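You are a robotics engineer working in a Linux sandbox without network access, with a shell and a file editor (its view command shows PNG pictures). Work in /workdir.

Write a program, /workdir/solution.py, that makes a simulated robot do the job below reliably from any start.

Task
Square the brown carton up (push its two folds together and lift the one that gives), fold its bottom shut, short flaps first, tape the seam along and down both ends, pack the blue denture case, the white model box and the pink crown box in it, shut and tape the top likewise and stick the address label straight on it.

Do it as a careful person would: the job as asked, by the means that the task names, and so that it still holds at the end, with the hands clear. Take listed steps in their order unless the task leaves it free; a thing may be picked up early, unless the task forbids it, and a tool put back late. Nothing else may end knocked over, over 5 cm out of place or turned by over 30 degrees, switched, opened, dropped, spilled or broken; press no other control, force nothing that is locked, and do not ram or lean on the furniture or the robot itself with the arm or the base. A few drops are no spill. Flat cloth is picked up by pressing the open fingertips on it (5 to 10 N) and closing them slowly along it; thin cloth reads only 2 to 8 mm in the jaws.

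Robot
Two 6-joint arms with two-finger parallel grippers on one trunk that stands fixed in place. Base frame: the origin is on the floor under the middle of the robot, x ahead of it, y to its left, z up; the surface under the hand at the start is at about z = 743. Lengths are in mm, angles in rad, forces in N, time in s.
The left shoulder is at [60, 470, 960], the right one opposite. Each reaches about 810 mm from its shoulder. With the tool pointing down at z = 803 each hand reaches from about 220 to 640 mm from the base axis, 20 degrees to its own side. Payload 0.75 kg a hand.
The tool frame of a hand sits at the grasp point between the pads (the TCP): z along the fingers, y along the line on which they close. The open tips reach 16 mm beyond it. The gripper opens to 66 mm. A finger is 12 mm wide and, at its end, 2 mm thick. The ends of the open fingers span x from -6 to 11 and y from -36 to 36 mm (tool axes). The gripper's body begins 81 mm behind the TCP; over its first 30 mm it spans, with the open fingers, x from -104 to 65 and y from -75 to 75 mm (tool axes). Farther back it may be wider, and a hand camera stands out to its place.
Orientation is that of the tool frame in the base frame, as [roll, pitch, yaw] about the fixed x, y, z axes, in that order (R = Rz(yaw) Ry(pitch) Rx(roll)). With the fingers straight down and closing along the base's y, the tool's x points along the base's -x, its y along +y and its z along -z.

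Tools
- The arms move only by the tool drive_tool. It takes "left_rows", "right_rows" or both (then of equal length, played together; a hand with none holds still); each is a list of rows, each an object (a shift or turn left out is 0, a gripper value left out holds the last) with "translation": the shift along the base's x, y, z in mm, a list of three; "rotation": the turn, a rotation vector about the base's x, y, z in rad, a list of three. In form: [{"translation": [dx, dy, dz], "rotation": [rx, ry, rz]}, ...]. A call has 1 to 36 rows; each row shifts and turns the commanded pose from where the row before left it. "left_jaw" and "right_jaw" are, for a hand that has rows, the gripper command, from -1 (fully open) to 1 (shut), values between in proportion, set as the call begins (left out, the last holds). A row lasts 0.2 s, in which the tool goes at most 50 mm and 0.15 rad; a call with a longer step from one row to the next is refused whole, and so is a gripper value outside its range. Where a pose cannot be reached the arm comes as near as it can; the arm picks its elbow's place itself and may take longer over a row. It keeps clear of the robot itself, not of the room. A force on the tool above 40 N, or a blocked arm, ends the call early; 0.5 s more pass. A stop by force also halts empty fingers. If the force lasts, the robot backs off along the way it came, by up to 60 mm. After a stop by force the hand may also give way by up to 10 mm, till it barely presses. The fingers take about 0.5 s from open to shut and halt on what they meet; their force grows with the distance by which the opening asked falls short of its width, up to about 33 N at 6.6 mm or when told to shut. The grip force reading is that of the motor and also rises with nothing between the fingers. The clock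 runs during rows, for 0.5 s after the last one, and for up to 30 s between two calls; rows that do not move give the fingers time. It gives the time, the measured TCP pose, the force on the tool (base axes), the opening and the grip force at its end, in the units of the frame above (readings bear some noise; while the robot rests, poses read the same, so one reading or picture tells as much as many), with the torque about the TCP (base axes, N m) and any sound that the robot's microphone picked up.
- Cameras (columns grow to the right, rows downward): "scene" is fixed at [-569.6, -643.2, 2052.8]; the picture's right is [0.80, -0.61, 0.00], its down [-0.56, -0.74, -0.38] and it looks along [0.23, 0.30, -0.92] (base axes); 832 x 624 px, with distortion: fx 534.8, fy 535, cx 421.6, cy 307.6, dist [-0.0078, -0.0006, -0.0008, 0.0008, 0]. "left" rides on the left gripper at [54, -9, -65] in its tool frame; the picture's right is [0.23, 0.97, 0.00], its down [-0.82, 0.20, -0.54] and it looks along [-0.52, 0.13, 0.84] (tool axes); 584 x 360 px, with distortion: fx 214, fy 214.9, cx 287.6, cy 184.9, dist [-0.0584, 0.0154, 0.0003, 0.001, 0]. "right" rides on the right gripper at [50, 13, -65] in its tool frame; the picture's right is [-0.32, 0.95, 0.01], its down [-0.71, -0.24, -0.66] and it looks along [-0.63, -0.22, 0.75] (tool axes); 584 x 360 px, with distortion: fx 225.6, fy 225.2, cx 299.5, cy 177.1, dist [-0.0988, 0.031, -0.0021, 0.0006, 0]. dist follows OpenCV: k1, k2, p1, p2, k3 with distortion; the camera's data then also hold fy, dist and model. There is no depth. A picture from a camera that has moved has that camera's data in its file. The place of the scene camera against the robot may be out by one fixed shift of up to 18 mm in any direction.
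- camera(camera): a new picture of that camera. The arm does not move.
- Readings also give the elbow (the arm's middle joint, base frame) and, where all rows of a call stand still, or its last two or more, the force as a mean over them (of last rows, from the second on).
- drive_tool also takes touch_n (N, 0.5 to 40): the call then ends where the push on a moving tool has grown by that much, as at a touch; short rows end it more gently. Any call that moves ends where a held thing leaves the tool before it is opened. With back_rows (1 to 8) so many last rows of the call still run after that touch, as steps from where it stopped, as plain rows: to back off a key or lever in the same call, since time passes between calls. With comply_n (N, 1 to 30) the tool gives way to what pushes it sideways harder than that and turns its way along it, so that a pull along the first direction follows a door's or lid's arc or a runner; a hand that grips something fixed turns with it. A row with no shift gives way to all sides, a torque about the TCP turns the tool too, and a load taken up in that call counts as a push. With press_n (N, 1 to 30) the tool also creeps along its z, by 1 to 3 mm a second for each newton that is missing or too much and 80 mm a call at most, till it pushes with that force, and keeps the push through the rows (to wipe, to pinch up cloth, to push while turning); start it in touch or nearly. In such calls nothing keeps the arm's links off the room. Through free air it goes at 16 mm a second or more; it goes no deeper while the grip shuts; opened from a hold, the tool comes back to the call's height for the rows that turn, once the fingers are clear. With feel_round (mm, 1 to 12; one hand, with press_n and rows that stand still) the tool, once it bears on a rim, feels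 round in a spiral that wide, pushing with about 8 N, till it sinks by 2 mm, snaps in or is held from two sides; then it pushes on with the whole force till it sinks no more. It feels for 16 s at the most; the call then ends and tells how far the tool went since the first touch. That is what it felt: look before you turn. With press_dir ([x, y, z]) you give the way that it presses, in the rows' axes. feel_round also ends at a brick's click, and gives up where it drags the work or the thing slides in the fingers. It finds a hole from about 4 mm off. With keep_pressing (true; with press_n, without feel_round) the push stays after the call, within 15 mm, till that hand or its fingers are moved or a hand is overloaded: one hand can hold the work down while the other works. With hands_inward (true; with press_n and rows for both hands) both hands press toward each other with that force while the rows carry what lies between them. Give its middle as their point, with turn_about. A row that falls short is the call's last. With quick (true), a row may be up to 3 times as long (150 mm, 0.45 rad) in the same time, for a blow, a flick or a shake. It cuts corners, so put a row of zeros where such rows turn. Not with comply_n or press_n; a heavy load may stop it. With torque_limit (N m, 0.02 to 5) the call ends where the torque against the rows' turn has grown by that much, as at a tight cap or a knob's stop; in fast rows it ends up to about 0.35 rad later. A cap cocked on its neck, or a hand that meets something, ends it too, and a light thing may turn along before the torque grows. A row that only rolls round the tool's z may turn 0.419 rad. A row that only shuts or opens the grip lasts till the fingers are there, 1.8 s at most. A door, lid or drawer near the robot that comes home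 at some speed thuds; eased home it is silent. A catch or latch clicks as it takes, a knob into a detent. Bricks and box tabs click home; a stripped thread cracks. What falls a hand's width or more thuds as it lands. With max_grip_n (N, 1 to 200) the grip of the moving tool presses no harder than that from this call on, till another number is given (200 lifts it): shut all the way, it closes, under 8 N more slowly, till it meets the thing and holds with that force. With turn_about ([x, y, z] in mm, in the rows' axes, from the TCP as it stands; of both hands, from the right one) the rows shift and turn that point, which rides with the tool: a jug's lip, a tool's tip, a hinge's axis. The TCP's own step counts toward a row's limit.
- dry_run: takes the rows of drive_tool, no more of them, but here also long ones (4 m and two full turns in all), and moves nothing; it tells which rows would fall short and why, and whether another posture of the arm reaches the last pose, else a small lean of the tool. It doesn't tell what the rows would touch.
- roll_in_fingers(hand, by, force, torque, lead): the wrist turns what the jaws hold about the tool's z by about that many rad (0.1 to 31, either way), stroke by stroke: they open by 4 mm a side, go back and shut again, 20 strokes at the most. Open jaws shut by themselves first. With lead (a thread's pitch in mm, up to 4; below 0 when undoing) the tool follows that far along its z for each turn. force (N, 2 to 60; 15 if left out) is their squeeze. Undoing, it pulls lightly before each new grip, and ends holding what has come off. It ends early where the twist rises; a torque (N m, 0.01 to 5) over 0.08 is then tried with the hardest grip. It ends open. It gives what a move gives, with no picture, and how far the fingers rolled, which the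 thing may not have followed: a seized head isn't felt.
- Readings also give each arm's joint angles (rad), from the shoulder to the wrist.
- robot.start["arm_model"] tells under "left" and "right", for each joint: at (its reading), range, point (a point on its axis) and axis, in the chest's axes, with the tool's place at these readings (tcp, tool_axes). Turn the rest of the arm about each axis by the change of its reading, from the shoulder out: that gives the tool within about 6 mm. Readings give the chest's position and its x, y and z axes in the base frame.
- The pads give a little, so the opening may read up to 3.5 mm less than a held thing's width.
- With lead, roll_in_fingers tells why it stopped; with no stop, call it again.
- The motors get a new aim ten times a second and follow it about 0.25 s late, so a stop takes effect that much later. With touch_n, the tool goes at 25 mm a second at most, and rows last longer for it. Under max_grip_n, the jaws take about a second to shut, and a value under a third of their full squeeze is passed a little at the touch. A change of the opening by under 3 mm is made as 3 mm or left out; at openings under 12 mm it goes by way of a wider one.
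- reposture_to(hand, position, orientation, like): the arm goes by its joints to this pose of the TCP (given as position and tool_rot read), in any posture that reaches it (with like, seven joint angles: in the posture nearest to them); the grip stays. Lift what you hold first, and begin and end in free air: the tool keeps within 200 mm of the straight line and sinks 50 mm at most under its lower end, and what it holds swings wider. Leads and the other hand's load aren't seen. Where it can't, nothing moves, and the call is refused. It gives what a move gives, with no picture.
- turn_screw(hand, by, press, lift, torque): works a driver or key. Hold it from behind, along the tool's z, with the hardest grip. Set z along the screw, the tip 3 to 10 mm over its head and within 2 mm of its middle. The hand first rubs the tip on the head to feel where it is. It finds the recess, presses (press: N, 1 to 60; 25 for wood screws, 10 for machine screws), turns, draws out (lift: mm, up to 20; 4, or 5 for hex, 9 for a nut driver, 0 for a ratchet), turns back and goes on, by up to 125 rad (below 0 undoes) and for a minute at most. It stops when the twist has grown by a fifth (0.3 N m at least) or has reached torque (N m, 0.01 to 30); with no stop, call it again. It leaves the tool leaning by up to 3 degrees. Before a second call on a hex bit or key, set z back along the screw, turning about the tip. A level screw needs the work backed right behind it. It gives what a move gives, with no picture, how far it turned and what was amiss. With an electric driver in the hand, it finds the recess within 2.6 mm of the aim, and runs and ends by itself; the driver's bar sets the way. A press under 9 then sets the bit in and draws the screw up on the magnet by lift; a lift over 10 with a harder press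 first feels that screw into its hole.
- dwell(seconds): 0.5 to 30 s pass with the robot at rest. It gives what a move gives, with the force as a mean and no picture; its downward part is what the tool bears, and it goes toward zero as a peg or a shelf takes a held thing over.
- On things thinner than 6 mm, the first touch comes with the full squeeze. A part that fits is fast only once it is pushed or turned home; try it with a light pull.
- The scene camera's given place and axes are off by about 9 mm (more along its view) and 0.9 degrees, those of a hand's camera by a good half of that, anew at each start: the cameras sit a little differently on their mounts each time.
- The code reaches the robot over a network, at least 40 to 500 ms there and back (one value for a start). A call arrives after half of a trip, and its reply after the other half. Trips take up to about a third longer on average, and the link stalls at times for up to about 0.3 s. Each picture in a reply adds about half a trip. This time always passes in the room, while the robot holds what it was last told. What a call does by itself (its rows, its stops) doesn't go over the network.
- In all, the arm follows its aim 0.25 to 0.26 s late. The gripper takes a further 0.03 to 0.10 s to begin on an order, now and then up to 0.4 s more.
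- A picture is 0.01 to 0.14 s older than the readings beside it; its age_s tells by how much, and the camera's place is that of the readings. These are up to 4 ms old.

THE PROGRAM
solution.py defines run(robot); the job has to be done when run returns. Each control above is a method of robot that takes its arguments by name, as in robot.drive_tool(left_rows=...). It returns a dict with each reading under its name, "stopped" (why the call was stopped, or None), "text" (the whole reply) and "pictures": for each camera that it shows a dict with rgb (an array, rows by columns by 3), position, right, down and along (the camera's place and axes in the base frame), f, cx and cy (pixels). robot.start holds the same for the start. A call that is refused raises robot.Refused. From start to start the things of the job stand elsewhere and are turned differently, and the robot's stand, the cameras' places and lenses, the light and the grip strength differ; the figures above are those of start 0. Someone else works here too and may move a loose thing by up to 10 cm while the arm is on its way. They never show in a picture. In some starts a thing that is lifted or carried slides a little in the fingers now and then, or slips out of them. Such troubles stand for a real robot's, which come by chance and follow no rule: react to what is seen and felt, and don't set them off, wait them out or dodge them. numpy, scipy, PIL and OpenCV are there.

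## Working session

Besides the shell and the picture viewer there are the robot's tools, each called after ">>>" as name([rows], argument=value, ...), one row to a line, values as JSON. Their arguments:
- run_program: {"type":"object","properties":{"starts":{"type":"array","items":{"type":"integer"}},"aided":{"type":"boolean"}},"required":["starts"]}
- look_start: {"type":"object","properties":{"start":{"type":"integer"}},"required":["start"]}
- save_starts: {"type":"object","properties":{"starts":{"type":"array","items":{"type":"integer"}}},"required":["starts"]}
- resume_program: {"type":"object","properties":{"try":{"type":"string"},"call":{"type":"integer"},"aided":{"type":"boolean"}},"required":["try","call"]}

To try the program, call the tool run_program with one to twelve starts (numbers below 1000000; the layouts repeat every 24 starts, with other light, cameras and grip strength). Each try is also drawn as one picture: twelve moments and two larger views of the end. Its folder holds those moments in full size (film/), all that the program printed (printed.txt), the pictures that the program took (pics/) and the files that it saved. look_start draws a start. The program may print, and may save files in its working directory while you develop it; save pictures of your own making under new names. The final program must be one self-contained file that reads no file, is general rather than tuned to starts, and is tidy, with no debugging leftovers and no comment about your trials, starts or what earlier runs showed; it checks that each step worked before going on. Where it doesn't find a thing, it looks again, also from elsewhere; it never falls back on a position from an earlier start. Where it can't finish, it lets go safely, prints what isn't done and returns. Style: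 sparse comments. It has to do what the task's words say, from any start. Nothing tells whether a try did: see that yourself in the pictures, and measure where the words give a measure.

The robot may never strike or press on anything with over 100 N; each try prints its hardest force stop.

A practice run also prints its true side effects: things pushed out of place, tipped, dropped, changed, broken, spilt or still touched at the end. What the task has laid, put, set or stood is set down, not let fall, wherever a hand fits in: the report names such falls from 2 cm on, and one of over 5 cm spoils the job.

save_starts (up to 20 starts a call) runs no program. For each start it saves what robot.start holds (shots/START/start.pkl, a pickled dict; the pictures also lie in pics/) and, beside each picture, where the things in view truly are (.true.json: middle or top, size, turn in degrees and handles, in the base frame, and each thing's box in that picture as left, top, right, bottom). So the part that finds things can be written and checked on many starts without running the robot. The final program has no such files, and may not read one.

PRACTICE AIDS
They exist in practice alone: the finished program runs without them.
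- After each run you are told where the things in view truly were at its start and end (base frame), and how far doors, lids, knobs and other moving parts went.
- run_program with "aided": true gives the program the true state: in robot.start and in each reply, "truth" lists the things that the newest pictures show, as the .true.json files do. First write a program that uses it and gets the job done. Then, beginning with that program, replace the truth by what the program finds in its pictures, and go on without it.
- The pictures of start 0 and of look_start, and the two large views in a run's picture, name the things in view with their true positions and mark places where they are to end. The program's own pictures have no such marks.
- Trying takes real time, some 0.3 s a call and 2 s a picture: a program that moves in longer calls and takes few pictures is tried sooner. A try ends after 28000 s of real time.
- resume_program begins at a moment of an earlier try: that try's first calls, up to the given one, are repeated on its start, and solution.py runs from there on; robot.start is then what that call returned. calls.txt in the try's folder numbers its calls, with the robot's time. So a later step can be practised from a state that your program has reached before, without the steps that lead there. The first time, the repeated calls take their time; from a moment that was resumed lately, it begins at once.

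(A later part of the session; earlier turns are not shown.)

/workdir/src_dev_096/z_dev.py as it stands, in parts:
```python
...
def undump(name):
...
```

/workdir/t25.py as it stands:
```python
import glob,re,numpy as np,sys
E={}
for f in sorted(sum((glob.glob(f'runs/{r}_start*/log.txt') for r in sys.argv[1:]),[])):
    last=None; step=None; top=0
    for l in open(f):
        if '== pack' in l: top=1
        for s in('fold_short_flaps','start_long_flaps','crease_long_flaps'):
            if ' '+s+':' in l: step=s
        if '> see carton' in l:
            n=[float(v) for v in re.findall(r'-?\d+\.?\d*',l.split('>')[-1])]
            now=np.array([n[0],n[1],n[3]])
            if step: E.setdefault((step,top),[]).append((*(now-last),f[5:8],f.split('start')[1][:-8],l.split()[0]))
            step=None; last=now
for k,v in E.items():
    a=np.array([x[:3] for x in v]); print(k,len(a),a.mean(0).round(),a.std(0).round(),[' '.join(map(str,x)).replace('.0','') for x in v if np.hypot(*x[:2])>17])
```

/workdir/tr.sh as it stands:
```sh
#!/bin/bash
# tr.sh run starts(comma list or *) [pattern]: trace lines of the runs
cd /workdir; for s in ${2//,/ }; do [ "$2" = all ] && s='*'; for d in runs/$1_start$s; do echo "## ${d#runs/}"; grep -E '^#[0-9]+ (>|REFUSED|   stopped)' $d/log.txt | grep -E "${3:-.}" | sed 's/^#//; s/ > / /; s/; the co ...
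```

```bash
cd /workdir && export OMP_NUM_THREADS=1 && python3 t25.py 103 | cut -c1-200; for s in 260 265 266; do echo "== $s"; ./tr.sh 103 $s 'trouble|see tape|gun room|== tape|lay ' | cut -c1-150 | uniq | head -48; done
```

```text
('fold_short_flaps', 0) 12 [ 1. -4.  1.] [1. 5. 1.] []
('start_long_flaps', 0) 12 [ 2.  1. -3.] [2. 2. 1.] []
('crease_long_flaps', 0) 13 [-5. -0. -2.] [6. 1. 1.] []
('fold_short_flaps', 1) 12 [ 3. -2. -0.] [1. 2. 0.] []
('start_long_flaps', 1) 12 [ 2.  0. -3.] [2. 2. 1.] []
('crease_long_flaps', 1) 12 [-2. -0. -1.] [1. 1. 1.] []
== 260
## 103_start260
273 gun room 154
277 see tape 577 -415 766 18 0 0 0.66 []
280 see tape 575 -415 767 18 0 0 0.73 []
410 lay 19 [49, 65, 40]
429 see tape 568 -420 765 18 0 0 0.58 []
440 gun room 159
444 see tape 571 -417 766 18 0 0 0.48 []
447 see tape 571 -417 767 18 0 0 0.70 []
551 lay 19 [51, 67, 40]
565 see tape 569 -419 765 18 0 0 0.59 []
576 == tape cpu 107
680 pack relay blue  left 10 [265.  30.] 11
856 gun room 113
860 see tape 572 -415 766 19 0 0 0.56 []
863 see tape 570 -415 767 19 0 0 0.59 []
958 lay 22 [51, 67, 40]
966 trouble a thing has slipped out of the right hand ['lay_gun', 'move', 'play', 'note', 'note']
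976 see tape 508 -462 769 16 1 -1 0.43 []
988 gun room 148
992 see tape 513 -453 769 18 1 -1 0.33 []
992 trouble the tape gun is not where it was ['take_gun', 'take_gun', 'confirm']
994 == tape cpu 151
== 265
## 103_start265
294 gun room 185
298 see tape 556 -451 774 9 0 0 0.59 []
301 see tape 556 -451 774 9 0 0 0.59 []
417 lay 18 [47, 63, 10]
419 trouble a thing has slipped out of the right hand ['lay_gun', 'reach', 'go', 'play', 'note', 'note']
428 see tape 626 -412 770 -62 180 0 0.00 []
431 see tape 619 -409 769 -63 181 -0 0.00 []
462 see tape 595 -284 773 -62 179 3 0.64 []
473 gun room 50
473 trouble the work is out of reach of the right arm ['take_gun', 'take_gun', 'reach']
475 == tape cpu 111
591 trouble a thing has slipped out of the right hand ['<lambda>', 'pack_box', 'pick_up', 'move', 'move', 'play', 'note', 'note']
802 gun room 49
802 trouble the work is out of reach of the right arm ['<lambda>', 'tape_ends', 'take_gun', 'take_gun', 'reach']
810 see tape 595 -284 773 -62 179 3 0.69 []
821 gun room 50
821 trouble the work is out of reach of the right arm ['<lambda>', 'tape_ends', 'take_gun', 'take_gun', 'reach']
829 see tape 595 -284 773 -62 178 3 0.66 []
840 gun room 49
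840 trouble the work is out of reach of the right arm ['<lambda>', 'tape_ends', 'take_gun', 'take_gun', 'reach']
848 see tape 595 -284 773 -62 179 3 0.67 []
859 gun room 49
859 trouble the work is out of reach of the right arm ['<lambda>', 'tape_ends', 'take_gun', 'take_gun', 'reach']
867 see tape 595 -284 773 -62 178 3 0.66 []
901 gun room 47
901 trouble the work is out of reach of the right arm ['<lambda>', 'tape_ends', 'take_gun', 'take_gun', 'reach']
909 see tape 595 -284 773 -62 178 3 0.67 []
942 gun room 47
942 trouble the work is out of reach of the right arm ['<lambda>', 'tape_ends', 'take_gun', 'take_gun', 'reach']
950 see tape 594 -284 773 -62 179 2 0.66 []
961 gun room 47
961 trouble the work is out of reach of the right arm ['<lambda>', 'tape_ends', 'take_gun', 'take_gun', 'reach']
969 see tape 594 -284 774 -62 179 2 0.66 []
== 266
## 103_start266
321 gun room 50
325 see tape 625 -262 763 21 0 0 0.50 []
328 see tape 626 -262 763 21 0 0 0.64 []
456 lay 26 [53, 77, 40]
459 trouble a thing has slipped out of the right hand ['lay_gun', 'reach', 'go', '<genexpr>', 'hop', 'note', 'note']
469 see tape 493 -304 758 15 180 -1 0.00 []
472 see tape 497 -353 758 -160 181 -0 0.00 []
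503 see tape 497 -354 761 -10 0 -1 0.34 []
506 see tape 481 -342 760 -4 0 -0 0.31 []
506 trouble the tape gun is not to be seen ['<lambda>', 'search', 'locate']
519 gun room 40
525 see tape 516 -345 761 -4 -0 1 0.34 []
528 see tape 512 -346 761 -4 -0 0 0.35 []
558 see tape 497 -353 760 -10 0 0 0.31 []
561 see tape 496 -345 760 -6 1 1 0.31 []
561 trouble the tape gun is not to be seen ['take_gun', 'take_gun', 'search', 'locate']
563 == tape cpu 119
608 trouble stopped in row 3 (right hand): the force on the tool passed its limit at 40 N 
624 pack relay blue  left 10 [315.   5.] 13
641 trouble a thing has slipped out of the left hand ['<lambda>', 'bring_near', 'move_box', 'pick_up', 'move', 'move', 'play', 'note', 'note']
664 pack relay blue  left 10 [315.   5.] 26
728 pack relay white left 10 [315.   5.] 32
773 trouble a thing has slipped out of the right hand ['<lambda>', 'pack_box', 'pick_up', 'move', 'play', 'note', 'note']
831 pack relay pink  left 22 [315.   5.] 8
996 gun room 46
1002 see tape 440 -280 761 -56 -1 1 0.08 []
1005 see tape 475 -261 758 18 178 -1 0.25 []
1035 see tape 464 -214 757 28 178 -2 0.35 []
1038 see tape 391 -225 759 40 182 1 0.26 []
1038 trouble the tape gun is not to be seen ['<lambda>', 'tape_ends', 'take_gun', 'take_gun', 'search', 'locate']
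1046 see tape 403 -236 758 36 182 0 0.33 []
1049 see tape 402 -236 756 40 180 1 0.26 []
1079 see tape 485 -194 760 24 1 -1 0.28 []
1082 see tape 471 -204 762 20 -1 0 0.34 []
1082 trouble the tape gun is not to be seen ['<lambda>', 'search', 'locate']
1102 trouble stopped in row 8 (right hand): the force on the tool passed its limit at 40 N 
1134 gun room 19
1140 see tape 488 -161 762 18 -0 -1 0.31 []
1143 see tape 488 -158 761 20 1 -0 0.28 []
1173 see tape 570 -153 761 20 1 -0 0.33 []
1176 see tape 556 -114 757 44 181 -1 0.25 []
1176 trouble the tape gun is not to be seen ['<lambda>', 'tape_ends', 'take_gun', 'take_gun', 'search', 'locate']
1184 see tape 583 -141 764 13 -0 2 0.36 []
1187 see tape 568 -149 763 13 1 0 0.26 []
1217 see tape 568 -145 761 16 -1 -0 0.34 []
1220 see tape 571 -142 762 16 -0 -0 0.30 []
1220 trouble the tape gun is not to be seen ['<lambda>', 'search', 'locate']
```

```bash
cd /workdir && ls runs/103_start260/pics | grep png | tr '\n' ' ' | grep -o '9[7-9][0-9]_[a-z]*' | tr '\n' ' '; echo; ls runs/103_start266/pics | grep png | grep -E '^(46|47|50|52)[0-9]_' | tr '\n' ' '; echo; ls runs/103_start265/pics | grep png | grep -E '^(42|43|45|46)[0-9]_' | tr '\n' ' '; cat sh.py; grep -l "slipped out of the right" runs/09*/printed.txt runs/10*/printed.txt
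```

```text
970_left 973_left 976_left 980_left 983_left 989_left 992_left 996_left 999_left 
462_left.png 502_left.png 506_left.png 520_right.png 523_right.png 527_left.png 
422_left.png 425_left.png 430_left.png 433_left.png 437_left.png 463_left.png 466_left.png # sh.py cols RUN_startS pic... -> v/a.png
import sys,cv2,numpy as np
cols=int(sys.argv[1]); d=None; ims=[]
for a in sys.argv[2:]:
    if '_start' in a: d=a; continue
    im=cv2.resize(cv2.imread(f'runs/{d}/pics/{a}.png'),(584,360)); cv2.putText(im,d[-3:]+' '+a,(4,16),0,.5,(0,255,0),1); ims.append(im)
while len(ims)%cols: ims.append(0*ims[0])
cv2.imwrite('v/a.png',np.vstack([np.hstack(ims[i:i+cols]) for i in range(0,len(ims),cols)]))
runs/090_start108/printed.txt
runs/092_start108/printed.txt
runs/096_start226/printed.txt
runs/097_start229/printed.txt
runs/097_start244/printed.txt
runs/097_start245/printed.txt
runs/099_start250/printed.txt
runs/103_start260/printed.txt
runs/103_start265/printed.txt
runs/103_start266/printed.txt
```

```bash
cd /workdir && export OMP_NUM_THREADS=1 && cat env.py; cat > vs.py <<'E'
# vs.py cols RUN_startS n... : the pictures saved in vN.pkl -> v/a.png
from env import *
import sys
cols=int(sys.argv[1]); ims=[]
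for a in sys.argv[2:]:
    if '_start' in a: d=a; continue
    job,views,_=undump(f'runs/{d}/v{a}.pkl')
    for v in views:
        im=np.ascontiguousarray(v.rgb[...,::-1]); cv2.putText(im,d[-3:]+' '+a,(4,16),0,.5,(0,255,0),1); ims.append(im)
while len(ims)%cols: ims.append(0*ims[0])
cv2.imwrite('v/a.png',np.vstack([np.hstack(ims[i:i+cols]) for i in range(0,len(ims),cols)]))
E
python3 vs.py 3 103_start260 973 976 992 103_start266 500 503 506 103_start265 459 462 810
```

```text
import glob as _g
for _f in sorted(_g.glob('/workdir/src/[a-z]_*.py')): exec(compile(open(_f).read(),_f,'exec'))
def sheet(ims,cols,scale=1,out='/workdir/v/a.png'):
    ims=[cv2.resize(i,None,fx=scale,fy=scale,interpolation=cv2.INTER_AREA if scale<1 else cv2.INTER_CUBIC) for i in ims]
    h=max(i.shape[0] for i in ims)+2; w=max(i.shape[1] for i in ims)+2
    M=np.zeros((h*((len(ims)-1)//cols+1),w*cols,3),np.uint8)
    for k,i in enumerate(ims): M[k//cols*h:k//cols*h+i.shape[0],k%cols*w:k%cols*w+i.shape[1]]=i
    cv2.imwrite(out,M[...,::-1])
```

View /workdir/v/a.png

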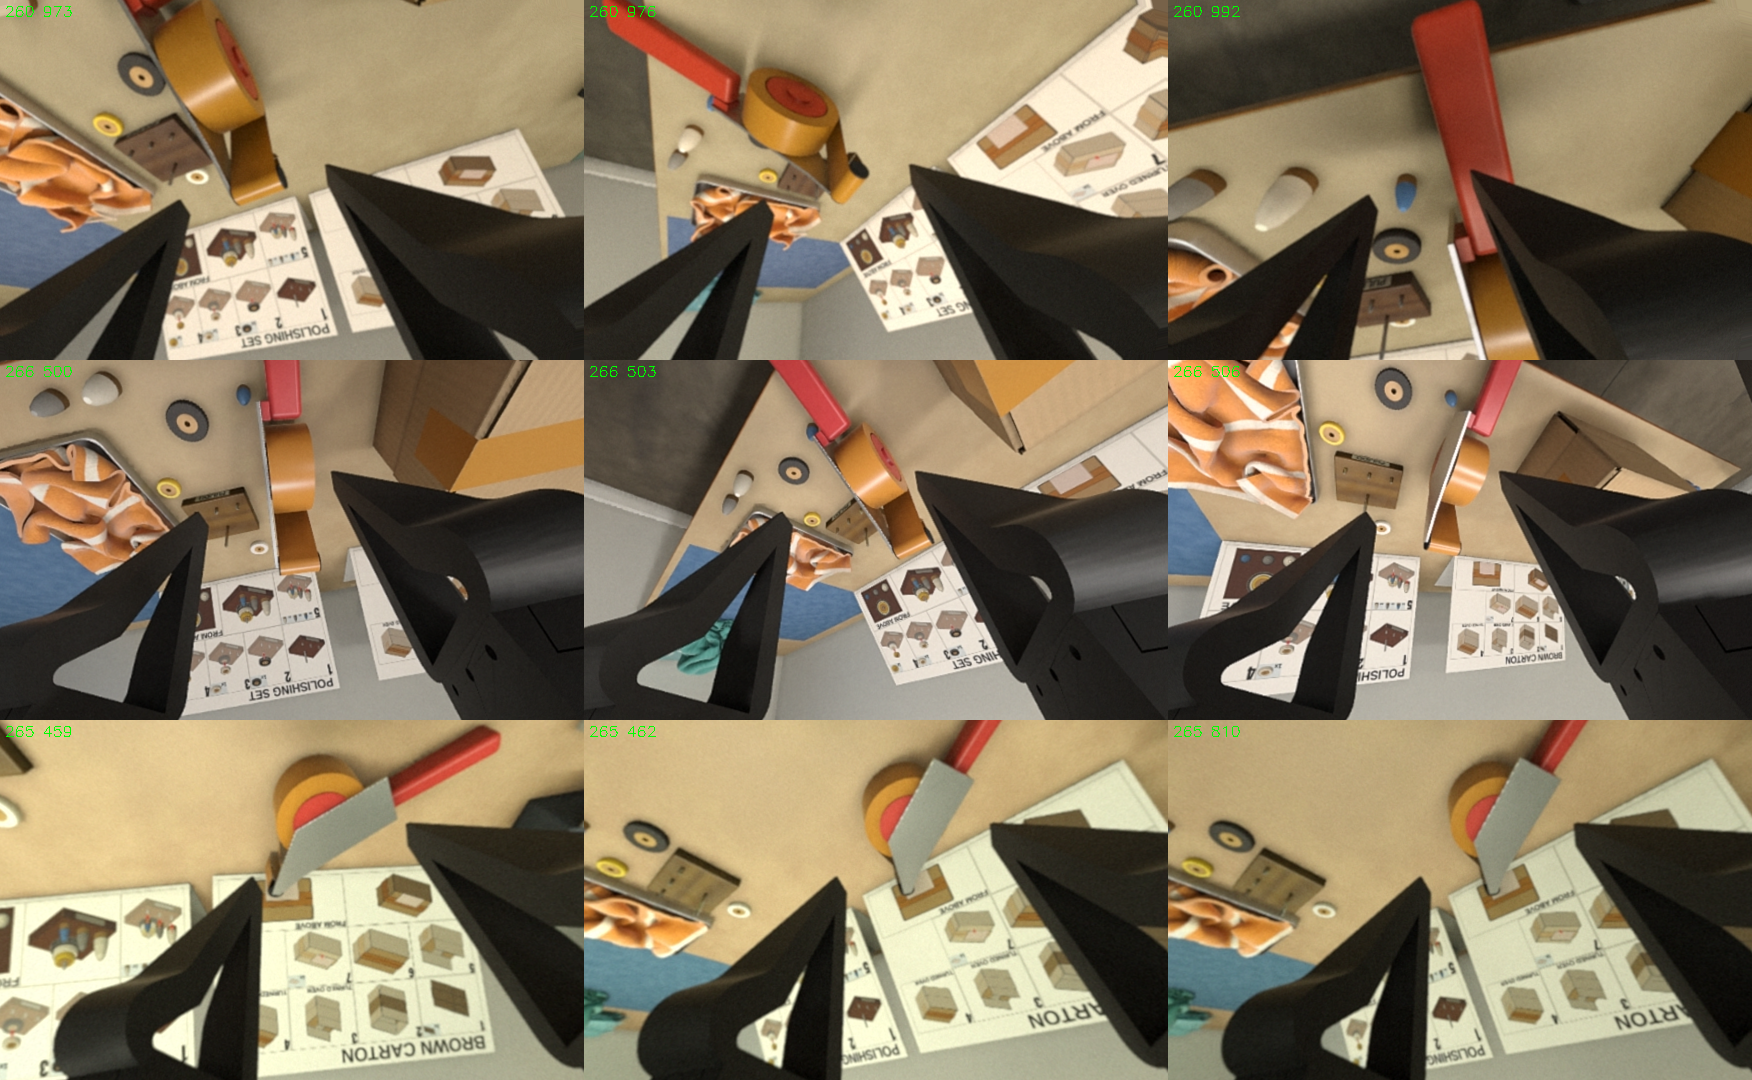

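```bash
cd /workdir && sed -n 1,149p src/b_arm.py; for r in 090_start108 096_start226; do grep -n "left the tool\|thud" runs/$r/calls.txt | cut -c1-200 | head -5; done; for r in "099 250 456 459" "103 260 958 967" "103 265 417 420" "103 266 456 460"; do ./lg.sh $r; done
```

```text
# ---------------------------------------------------------------- arms

UPPER, FORE, HAND, KINK = 305.85, 300.0, 199.7, 0.196
Q_MIN = vec(-3.05, -1.81, 0.33, -3.05, -1.83, -3.05)
Q_MAX = vec(3.05, 1.22, 3.0, 3.05, 2.19, 3.05)
FRICTION = rad([0.2, 0.65, 0.48, 0.15, 0.12, 0.3])
STIFFNESS = vec(55, 265, 227, 100, 150, 15) * 1000
SHOULDER, OPEN = vec(60, 470, 960), 66.0
CAMERA = vec(52, 0, -65)
FINGER = vec((2, 2, 11, 5), (1, 4, 0, 8), (-1, 7, -15, 12), (-12, 11, -35, 13), (6, 11, -35, 13), (-20, 13, -55, 14),
             (8, 13, -55, 14))
PALM = vec(*[(-7, y, -86, 21) for y in range(-56, 57, 28)], (0, 0, -115, 26), (0, 0, -148, 42), (0, 0, -200, 33),
           (52, 0, -78, 18), (-88, 0, -113, 28), (-50, 0, -118, 14))
NO_LOAD = np.zeros((0, 4))
STAND = span((-200, -600, 0), (187, 600, 845))


class Arm:
    """One arm. Poses and joints are true ones: the readings plus the calibrated joint offsets."""

    def __init__(self, name, reading):
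        self.name = name
        self.side = 1 if name == 'left' else -1
        self.shoulder = SHOULDER * (1, self.side, 1)
        self.signs = vec(-self.side, 1, 1, -self.side, 1, -self.side)
        self.offset, self.seat, self.eye = np.zeros(6), NONE, Pose()
        self.gap = OPEN
        self.unload()
        self.read(reading)
        self.sight = reading['pictures'][name]['along'] @ self.raw.R
        self.restart()

    def unload(self):
        self.load, self.weight, self.least_width = NO_LOAD, 0, -1

    def adjust(self, offset, seat, eye):
        shift = seat - self.seat
        self.shoulder, self.raw, self.aim = self.shoulder + shift, self.raw.shifted(shift), self.aim.shifted(shift)
        self.goal_q = self.goal_q + offset - self.offset
        self.offset, self.seat, self.eye = offset, seat, eye

    def chain(self, q):
        a = deg(q)
        base = rz(a[0])
        elbow = self.shoulder + base @ vec(np.sin(q[1] + KINK), 0, np.cos(q[1] + KINK)) * UPPER
        fore = base @ ry(a[1] + a[2]) @ rz(a[3])
        wrist = elbow + fore[:, 2] * FORE
        R = fore @ ry(a[4]) @ rz(a[5])
        points = np.array([self.shoulder, self.shoulder, elbow, wrist, wrist, wrist])
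        hinges = np.array([UP, base[:, 1], base[:, 1], fore[:, 2], fore[:, 1], R[:, 2]])
        return Pose(wrist + R[:, 2] * HAND, R), points, hinges

    def fk(self, q):
        return self.chain(q)[0]

    def ik(self, pose, near=None):
        w = pose.p - pose.R[:, 2] * HAND - self.shoulder
        c = (w @ w - UPPER ** 2 - FORE ** 2) / (2 * UPPER * FORE)
        bend = np.arccos(min(max(c, -1), 1)) - max(c - 1, 0)
        lean = np.arctan2(np.hypot(w[0], w[1]), w[2]) - np.arctan2(FORE * np.sin(bend), UPPER + FORE * np.cos(bend))
        waist = np.arctan2(w[1], w[0])
        M = (rz(deg(waist)) @ ry(deg(lean + bend))).T @ pose.R
        both = [vec(waist, lean - KINK, bend + KINK, np.arctan2(s * M[1, 2], s * M[0, 2]),
                    s * np.arccos(min(max(M[2, 2], -1), 1)), np.arctan2(s * M[2, 1], -s * M[2, 0])) for s in (1, -1)]
        if near is None:
            return both
        return min((near + wrap(q - near) for q in both), key=lambda q: norm(q - near))

    def room(self, q):
        """The least distance of a joint from its limit, of the arm from full stretch, or of the hand from the forearm."""
        folded = max(1.85 - abs(q[4]), np.cos(q[5]) * np.sign(q[4]) + 0.5)
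        stretched = 0.76 * (q[2] - KINK) * abs(q[2] - KINK) - 0.05
        return min(np.delete(q - self.offset - Q_MIN, 2).min(), (Q_MAX - q + self.offset).min(), stretched, folded)

    def balls(self, q, gap=None):
        pose, points, _ = self.chain(q)
        finger = FINGER + vec(0, (max(self.gap, self.width) if gap is None else gap) / 2, 0, 0)
        upper = points[1] + np.arange(4)[:, None] / 4 * (points[2] - points[1])
        fore = points[2] + np.arange(8)[:, None] / 7 * (points[3] - points[2])
        return np.vstack([carried(pose, np.vstack([finger, finger * vec(1, -1, 1, 1), PALM, self.load])),
                          np.column_stack([np.vstack([upper, fore]), np.full(12, 33)])])

    def gaps(self, postures, things, gap=None):
        """The clearance from the things, and from the stand as the robot's own guard reckons it."""
        commanded = np.array([self.balls(q - self.offset, gap)[:2 * len(FINGER) + len(PALM)] for q in postures])
        return np.minimum(clearance([self.balls(q, gap) for q in postures], things),
                          clearance(commanded - (*self.seat, 0), [STAND]) + 3)

    def plan(self, poses, things=(), gap=None):
        """The better way through the poses: its margin (mm) to things, limits and wrist flips, and its postures."""
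        poses = filled(poses)
        allowed = [2.5 * a.angle_to(b) + norm(b.p - a.p) / 150 for a, b in zip(poses, poses[1:])]
        found = []
        for q in self.ik(poses[0]):
            track = [q]
            for pose in poses[1:]:
                track.append(self.ik(pose, track[-1]))
            flip = (abs(np.diff(track, axis=0))[:, 3] - allowed).max(initial=0)
            bent = min(p[4] * np.sign(q[4]) for p in track) if allowed else 1
            margin = min(100 * min(map(self.room, track)), 40 - 60 * flip, 150 * bent - 10)
            found.append((min(margin, 25) - norm(q - self.goal_q), margin, track))
        _, margin, track = max(found, key=lambda f: f[0])
        if margin <= 0:
            return margin - 100, track
        if things:
            margin = min(margin, self.gaps(track, things, gap).min())
        return margin, track

    def sag(self, q):
        pose, points, hinges = self.chain(q)
        hand = pose.R[:, 2] - 0.12 * pose.R[:, 0]
        fore = hand + hinges[3]
        levers = np.array([hand, fore + 2.4 * unit(points[2] - points[1]), fore, hand, hand, hand])
        return rad(vec(0, 0.42, 0.42, 0.47, 0.2, 0.6)) * (np.cross(UP, levers) * hinges).sum(1)

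    def give(self, q, force):
        pose, points, hinges = self.chain(q)
        return np.cross(hinges, pose.p - points) @ force / STIFFNESS

    def spring(self, q, force):
        return self.fk(q + self.give(q, force)).p - self.fk(q).p

    def read(self, reading):
        get = lambda key: np.array(reading[f'{self.name}_{key}'], float)
        self.raw = Pose(get('position') + self.seat, Rotation.from_euler('xyz', get('tool_rot')).as_matrix())
        self.raw_q = np.delete(get('joint angles'), 2) * self.signs
        self.force, self.width = get('wrist_force'), float(get('grip_width'))

    @property
    def q(self):
        return self.raw_q + self.offset

    @property
    def pose(self):
        return self.fk(self.q) @ self.fk(self.raw_q).inv() @ self.raw

    @property
    def goal(self):
        return self.fk(self.goal_q)

    @property
    def lag(self):
        return self.goal.p - self.pose.p

    def restart(self):
        """Takes the arm's place as its goal. While it is adrift, the robot's commanded pose is only a guess."""
        self.aim, self.goal_q, self.adrift = self.fk(self.raw_q - self.sag(self.q)), self.q, True
        self.way, self.trim, self.push = np.zeros(6), np.zeros(6), NONE

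456 > held [ -2.   2.  -6. 134.   1.   0.] 0.73 
457 guide:1891 R tip 108,-5,319 lag -3,-1,-1 push 0,0,0 F 5,-5,-10 w22
457 > lay 19 [48, 64, 40]
458    heard: thud | stopped in row 18 (right hand): the held thing left the tool; the commanded pose is now the measured one
458 > trouble a thing has slipped out of the right hand ['lay_gun', 'go', 'play', 'note', 'note']
459 attempt:1320 L tip -102,-198,273 lag 0,-1,-0 push 0,0,0 F 4,-1,2 w66 R tip 204,64,195 lag -1,1,1 push 0,0,0 F 1,-4,-2 w40
958 guide:1890 R tip 113,-2,335 lag -3,3,-2 push 0,0,0 F -3,6,1 w22
958 > lay 22 [51, 67, 40]
959 lay_gun:1855 R tip 276,108,223 lag -3,1,0 push 0,0,0 F -0,-0,-1 w22
960 lay_gun:1857 R tip 357,137,226 lag -3,2,0 push 0,0,0 F 1,-1,-0 w22
961 REFUSED reposture_to it found no way there; nothing moved
962 lay_gun:1857 R tip 349,163,247 lag -3,1,-1 push 0,0,0 F -0,-0,-1 w22
963 lay_gun:1857 R tip 303,177,245 lag -2,1,-2 push 0,0,0 F -1,0,-3 w22
964 lay_gun:1857 R tip 261,170,218 lag -3,0,-2 push 0,0,0 F 0,0,-2 w22
965 lay_gun:1858 R tip 257,169,215 lag 1,1,1 push 0,0,0 F 0,-2,-3 w22
966    stopped in row 8 (right hand): the held thing left the tool; the commanded pose is now the measured one
966 > trouble a thing has slipped out of the right hand ['lay_gun', 'move', 'play', 'note', 'note']
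967 attempt:1320 L tip -107,-216,228 lag 0,-0,-0 push 0,0,0 F 5,-1,3 w66 R tip 254,171,166 lag -0,-0,1 push 0,0,0 F 1,2,0 w40
417 guide:1890 R tip 108,2,329 lag 1,-0,0 push 0,0,0 F 0,-0,-10 w22
417 > lay 18 [47, 63, 10]
418 lay_gun:1855 R tip 359,126,154 lag 0,-1,-2 push 0,0,0 F 0,1,0 w22
419    stopped in row 9 (right hand): the held thing left the tool; the commanded pose is now the measured one
419 > trouble a thing has slipped out of the right hand ['lay_gun', 'reach', 'go', 'play', 'note', 'note']
420 attempt:1320 L tip -98,-203,272 lag -0,1,-0 push 0,0,0 F 2,-0,2 w66 R tip 344,178,162 lag 0,-1,-1 push 0,0,0 F -0,0,1 w40
456 guide:1890 R tip 111,3,331 lag -3,-0,-3 push 0,0,0 F -3,7,2 w22
456 > lay 26 [53, 77, 40]
457 lay_gun:1855 R tip 238,52,150 lag -4,-1,-3 push 0,0,0 F -1,1,0 w22
458 lay_gun:1857 R tip 241,60,148 lag -2,-0,-2 push 0,0,0 F -1,0,-0 w22
459    stopped (right hand): the held thing left the tool; the commanded pose is now the measured one
459 > trouble a thing has slipped out of the right hand ['lay_gun', 'reach', 'go', '<genexpr>', 'hop', 'note', 'note']
460 attempt:1320 L tip -114,-194,271 lag 0,-1,-0 push 0,0,0 F 5,-1,4 w66 R tip 241,106,148 lag 1,-0,-2 push 0,0,0 F -1,1,-3 w40
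```

```bash
cd /workdir && sed -n 18,218p src/a_geom.py
```

```text
class Failed(Exception):
    """A step did not work out."""


# ---------------------------------------------------------------- geometry

def vec(*v):
    return np.array(v, float)


EX, EY, UP = np.eye(3)
NONE = np.zeros(3)
CORNERS = vec(*itertools.product((-1, 1), repeat=3))


def unit(v):
    v = np.asarray(v, float)
    return v / np.maximum(norm(v, axis=-1, keepdims=True), 1e-12)


def sind(a):
    return np.sin(rad(a))


def cosd(a):
    return np.cos(rad(a))


def wrap(a, period=2 * np.pi):
    return (a + period / 2) % period - period / 2


def rx(degrees):
    c, s = cosd(degrees), sind(degrees)
    return np.array([[1, 0, 0], [0, c, -s], [0, s, c]])


def ry(degrees):
    c, s = cosd(degrees), sind(degrees)
    return np.array([[c, 0, s], [0, 1, 0], [-s, 0, c]])


def rz(degrees):
    c, s = cosd(degrees), sind(degrees)
    return np.array([[c, -s, 0], [s, c, 0], [0, 0, 1]])


def turn(v):
    return cv2.Rodrigues(np.asarray(v, float))[0]


def turn_of(R):
    return Rotation.from_matrix(R).as_rotvec()


def heading(v):
    return deg(np.arctan2(v[1], v[0]))


class Pose:
    def __init__(self, p=NONE, R=None):
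        self.p = np.array(p, float)
        self.R = np.eye(3) if R is None else R

    def __matmul__(self, other):
        if isinstance(other, Pose):
            return Pose(self.p + self.R @ other.p, self.R @ other.R)
        if isinstance(other, Block):
            return type(other)(self @ other.pose, other.size)
        return np.asarray(other, float) @ self.R.T + self.p

    def inv(self):
        return Pose(-self.R.T @ self.p, self.R.T)

    def shifted(self, d):
        return Pose(self.p + d, self.R)

    def raised(self, d):
        return self.shifted(UP * d)

    def ahead(self, d):
        return self.shifted(self.R[:, 2] * d)

    def toward(self, other, t):
        return Pose(self.p + t * (other.p - self.p), turn(t * turn_of(other.R @ self.R.T)) @ self.R)

    def angle_to(self, other):
        return np.arccos(np.clip(((self.R * other.R).sum() - 1) / 2, -1, 1))

    def steps_to(self, other, step, spin):
        return int(max(norm(other.p - self.p) / step, self.angle_to(other) / spin)) + 1

    @property
    def yaw(self):
        return heading(self.R[:, 0])


class Block:
    def __init__(self, pose, size):
        self.pose, self.size = pose, np.array(size, float)

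    @property
    def corners(self):
        return self.pose @ (CORNERS * self.size / 2)

    def distance(self, points):
        d = abs((points - self.pose.p) @ self.pose.R) - self.size / 2
        return norm(np.maximum(d, 0), axis=-1) + np.minimum(d.max(-1), 0)

    def edges(self, step):
        """Samples of the edges: place (in half sizes), direction, and the normal where it is only an outline."""
        return np.array([(np.roll((t, a, b), axis), np.roll(EX, axis), NONE)
                         for axis, length in enumerate(self.size) for a in (-1, 1) for b in (-1, 1)
                         for t in np.linspace(-1, 1, int(length / step) + 2)[1:-1]]).reshape(-1, 3, 3)

    def crossings(self, eye, rays):
        return (vec(-1, 1)[:, None, None] * (self.size / 2 - 0.2) - eye) / (rays + 1e-9)

    def hides(self, eye, points):
        t = self.crossings((eye - self.pose.p) @ self.pose.R, (points - eye) @ self.pose.R)
        return np.maximum(t.min(0).max(-1), 0) < np.minimum(t.max(0).min(-1), 1)


class Drum(Block):
    def edges(self, step):
        rims = [(R[:, 0] + UP * end, R[:, 1], NONE) for R in map(rz, range(0, 360, 12)) for end in (-1, 1)]
        return np.array(rims + [(R[:, 0] + UP * t, UP, R[:, 0]) for R in map(rz, range(0, 360, 15))
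                                for t in np.linspace(-0.8, 0.8, 6)])

    def crossings(self, eye, rays):
        a, b = (rays[:, :2] ** 2).sum(1) + 1e-9, rays[:, :2] @ eye[:2]
        root = np.sqrt(np.maximum(b * b - a * (eye[:2] @ eye[:2] - (0.49 * self.size[0]) ** 2), 0))
        return np.stack([np.array([-b - root, root - b]) / a, super().crossings(eye, rays)[..., 2]], -1)


class Rounded(Block):
    def __init__(self, pose, size, radius):
        super().__init__(pose, size)
        self.radius = radius

    def edges(self, step):
        normals = [vec(0, cosd(a), sind(a)) for a in np.arange(7.5, 360, 15)]
        core = self.size / 2 - self.radius
        return np.array([((np.roll(np.sign(n) + t * EX, axis) * core + np.roll(n, axis) * self.radius) / self.size * 2,
                          np.roll(EX, axis), np.roll(n, axis))
                         for axis in range(3) for n in normals for t in np.linspace(-1, 1, int(2 * core[axis] / step) + 1)])

    def crossings(self, eye, rays):
        return Block(self.pose, self.size - 0.9 * self.radius).crossings(eye, rays)


class Wedge(Block):
    """A thin plate that tapers toward +x, like the side of the tape gun."""
    starts = vec((-1, -0.38, 0), (0.93, -1, 0), (1, -0.8, 0), (0.13, 0.98, 0), (-1, 1, 0))
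    sides = np.roll(starts, -1, 0) - starts

    def edges(self, step):
        return np.array([(start + t * side, unit(side * self.size), NONE) for start, side in zip(self.starts, self.sides)
                         for t in np.linspace(0, 1, int(norm(side * self.size) / 2 / step) + 2)[1:-1]])

    def crossings(self, eye, rays):
        normals = unit(np.cross(self.sides * self.size, UP))
        limits = (normals * (self.starts * self.size / 2 - eye)).sum(1) - vec(1.5, 999)[:, None, None]
        return np.dstack([limits / (rays @ normals.T + 1e-9), super().crossings(eye, rays)])


def span(low, high):
    return Block(Pose((vec(*low) + high) / 2), vec(*high) - low)


def clearance(balls, things):
    """The least gap between each set of balls (rows of x, y, z, radius) and blocks or other balls."""
    balls = np.asarray(balls)
    flat = balls.reshape(-1, 4)
    gaps = [t.distance(flat[:, :3]) if isinstance(t, Block) else (cdist(flat[:, :3], t[:, :3]) - t[:, 3]).min(1, initial=999)
            for t in things]
    return (np.min(gaps, axis=0) - flat[:, 3]).reshape(balls.shape[:-1]).min(-1)


def carried(pose, balls):
    return np.column_stack([pose @ balls[:, :3], balls[:, 3]])


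def filled(poses, step=60, spin=0.35):
    """The poses with further ones between them."""
    out = poses[:1]
    for a, b in zip(poses, poses[1:]):
        n = a.steps_to(b, step, spin)
        out += [a.toward(b, i / n) for i in range(1, n)] + [b]
    return out


def pointing(tilt, bearing=0, roll=0):
    """A tool that points down, tilted toward a bearing, with its camera on the lower side unless rolled."""
    return rz(bearing) @ ry(180 - tilt) @ rz(roll)


def tip_at(point, R, across=2.5):
    return Pose(np.asarray(point, float) - R @ vec(across, 0, 16), R)
```

```bash
cd /workdir && cat t1.py | head -40; sed -n 1,75p src/c_view.py; ls runs/103_start266/v*.pkl | sed 's/.*v//;s/.pkl//' | sort -n | tr '\n' ' ' | cut -c1-700
```

```text
exec(open('env.py').read())
def draw(v,O,x,col=(255,0,0),k=2):
    im=cv2.resize(v.rgb,None,fx=k,fy=k,interpolation=cv2.INTER_CUBIC)
    for w,_,_,px,_ in O.seen(x):
        if w is v:
            for p in px: cv2.circle(im,tuple(np.rint((p+.5)*k-.5).astype(int).tolist()),1,col,-1)
    return im
def crop(v,O,x,k=3,r=40):
    c=np.clip(v.project(np.mean([b.pose.p for b in O.shape(x)],0))[0],r,np.array(v.size)-r).astype(int); return draw(v,O,x,k=k)[(c[1]-r)*k:(c[1]+r)*k,(c[0]-r)*k:(c[0]+r)*k]
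def plan_view(job,polys=(),k=.36):
    im=cv2.resize(np.where(job.space>0,200,90).astype(np.uint8).T[::-1,::-1].copy(),None,fx=5*k,fy=5*k,interpolation=0); im=np.dstack([im]*3).copy()
    P=lambda p:np.rint((vec(AREA[1][1],AREA[1][0])-np.array(p)[...,1::-1])*k).astype(np.int32)
    for n,ts in job.things.items():
        for t in ts:
            if n in('table','stand'): continue
            if isinstance(t,Block): cv2.polylines(im,[cv2.convexHull(P(t.corners))],True,(120,60,0) if n=='carton' else (0,0,255))
            else: [cv2.circle(im,tuple(p.tolist()),1,(255,0,255)) for p in P(t)]
    for p,c in polys: cv2.polylines(im,[P(p)],True,c)
    return im
def why(a,poses):
    poses=filled(poses)
    for q in a.ik(poses[0]):
        t=[q]
        for p in poses[1:]: t.append(a.ik(p,t[-1]))
        r=[a.room(q) for q in t]; i=int(np.argmin(r)); print('  ',a.name,'room %.2f at %d/%d'%(r[i],i,len(t)),deg(t[i]).round(),'first',deg(t[0]).round()[3:],'last',deg(t[-1]).round()[3:],'jump %.2f'%abs(np.diff(t,axis=0)).max(initial=0))
# ---------------------------------------------------------------- cameras

HUES = {'blue': (212, 18, 0.3), 'green': (158, 22, 0.25), 'pink': (335, 22, 0.18), 'red': (0, 17, 0.42), 'brown': (34, 15, 0.27)}


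class View:
    """An undistorted picture from a hand's camera, with the parts that the robot covers masked."""

    def __init__(self, rig, arm, picture):
        self.arm, self.q = arm, arm.raw_q
        R = Rotation.from_matrix(np.column_stack([picture[k] for k in ('right', 'down', 'along')])).as_matrix()
        self.mount = arm.fk(self.q).inv() @ Pose(picture['position'] + arm.seat, R)
        self.focus, self.centre = vec(picture['f'], picture.get('fy', picture['f'])), vec(picture['cx'], picture['cy'])
        K = np.vstack([np.column_stack([np.diag(self.focus), self.centre]), UP])
        rgb = np.asarray(picture['rgb'], np.uint8)
        self.size = rgb.shape[1::-1]
        grid = cv2.initUndistortRectifyMap(K, vec(*picture.get('dist', np.zeros(5))), None, K, self.size, cv2.CV_32FC2)[0]
        self.rgb = cv2.remap(rgb, grid, None, cv2.INTER_CUBIC, borderMode=cv2.BORDER_REPLICATE)
        self.place()
        self.clear = np.zeros(rgb.shape[:2], np.uint8)
        self.clear[3:-3, 3:-3] = 1
        tip, root = (vec(*itertools.product(*ranges)) for ranges in (((-8, 13), (-2, 5), (18,)), ((-38, 25), (-2, 27), (-50,))))
        for side in (-1, 1):
            finger = (np.linspace(tip, root, 12).reshape(-1, 3) + EY * arm.width / 2) * vec(1, side, 1)
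            pixels, depth = self.project(arm.pose @ finger)
            cv2.fillConvexPoly(self.clear, cv2.convexHull(pixels[depth > 8].astype(np.int32)), 0)
        balls = rig.other(arm).balls(rig.other(arm).q)
        balls = np.delete(balls, np.arange(len(rig.other(arm).load)) + 2 * len(FINGER) + len(PALM), 0)
        for pixel, depth, radius in zip(*self.project(balls[:, :3]), balls[:, 3]):
            if depth > radius + 20:
                cv2.circle(self.clear, tuple(map(int, pixel)), int(1.25 * radius * self.focus[0] / depth), 0, -1)

    def place(self):
        self.pose = self.arm.fk(self.q + self.arm.offset) @ self.mount @ self.arm.eye

    def project(self, points):
        c = (points - self.pose.p) @ self.pose.R
        return c[..., :2] / np.maximum(c[..., 2:], 1e-2) * self.focus + self.centre, c[..., 2]

    def pick(self, image, points):
        """The image's values at the points, and which of them are in sight."""
        pixels = self.project(points)[0].astype(np.float32)
        shape, pixels = pixels.shape[:-1], pixels.reshape(len(pixels), -1, 2)
        return (cv2.remap(image, pixels, None, cv2.INTER_LINEAR).reshape(shape + image.shape[2:]),
                cv2.remap(self.clear, pixels, None, cv2.INTER_NEAREST).reshape(shape) > 0)

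    @cached_property
    def tone(self):
        """Brightness and two colour differences, all logarithmic."""
        r, g, b = cv2.split(np.log(cv2.GaussianBlur(self.rgb.astype(np.float32), None, 0.6) + 12))
        return np.dstack([(r + g + b) / 3, 2 * (r - g), 1.5 * (g - b)])

    def mask(self, colour):
        hue, saturation, value = cv2.split(cv2.cvtColor((self.rgb / self.arm.white).astype(np.float32), cv2.COLOR_RGB2HSV))
        if colour == 'white':
            return (saturation < np.where(hue > 150, 0.2, 0.12)) & (value > 0.6)
        middle, spread, least = HUES[colour]
        return (abs(wrap(hue - middle, 360)) < spread) & (saturation > least) & (value > 0.25)

    @cached_property
    def features(self):
        sift = cv2.SIFT_create(900, contrastThreshold=0.012, enable_precise_upscale=True)
        keys, marks = sift.detectAndCompute(cv2.cvtColor(self.rgb, cv2.COLOR_RGB2GRAY), cv2.erode(self.clear, np.ones((9, 9))))
        marks = np.zeros((0, 128)) if marks is None else np.sqrt(marks / marks.sum(1, keepdims=True))
        return (np.reshape([k.pt for k in keys], (-1, 2)) - self.centre) / self.focus, marks

    @cached_property
    def lines(self):
        """For twelve directions, at half size: how much an edge across that direction stands out nearby."""
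        slope = slopes(cv2.GaussianBlur(self.tone, None, 0.8))
        floor = 2 * np.median(np.sqrt(slope[0] + slope[2]))
        maps = [cv2.dilate(ridges(slope, 15 * k, floor) * self.clear, np.ones((3, 3))) for k in range(12)]
        maps = np.array([cv2.pyrDown(m) for m in maps])
        return (maps - maps.mean(0)).astype(np.float16)

iews 125 137 150 189 214 219 236 267 285 303 321 325 328 345 348 354 357 363 366 370 373 393 396 399 403 406 410 413 434 437 443 446 452 455 466 469 472 476 479 482 485 488 491 494 497 500 503 506 513 516 519 522 525 528 531 534 537 540 543 546 549 552 555 558 561 588 593 619 624 631 637 650 654 657 661 664 669 675 689 692 697 703 709 724 727 733 738 753 756 761 766 770 782 786 789 793 796 801 806 812 827 830 836 842 857 860 865 870 876 893 896 918 941 979 996 999 1002 1005 1008 1011 1014 1017 1020 1023 1026 1029 1032 1035 1038 1043 1046 1049 1052 1055 1058 1061 1064 1067 1070 1073 1076 1079 1082 1089 1092 1095 1112 1134 1137 1140 1143 1146 1149 1152 1155 1158 1161 1164 1167 1170 1173 1176 1
```

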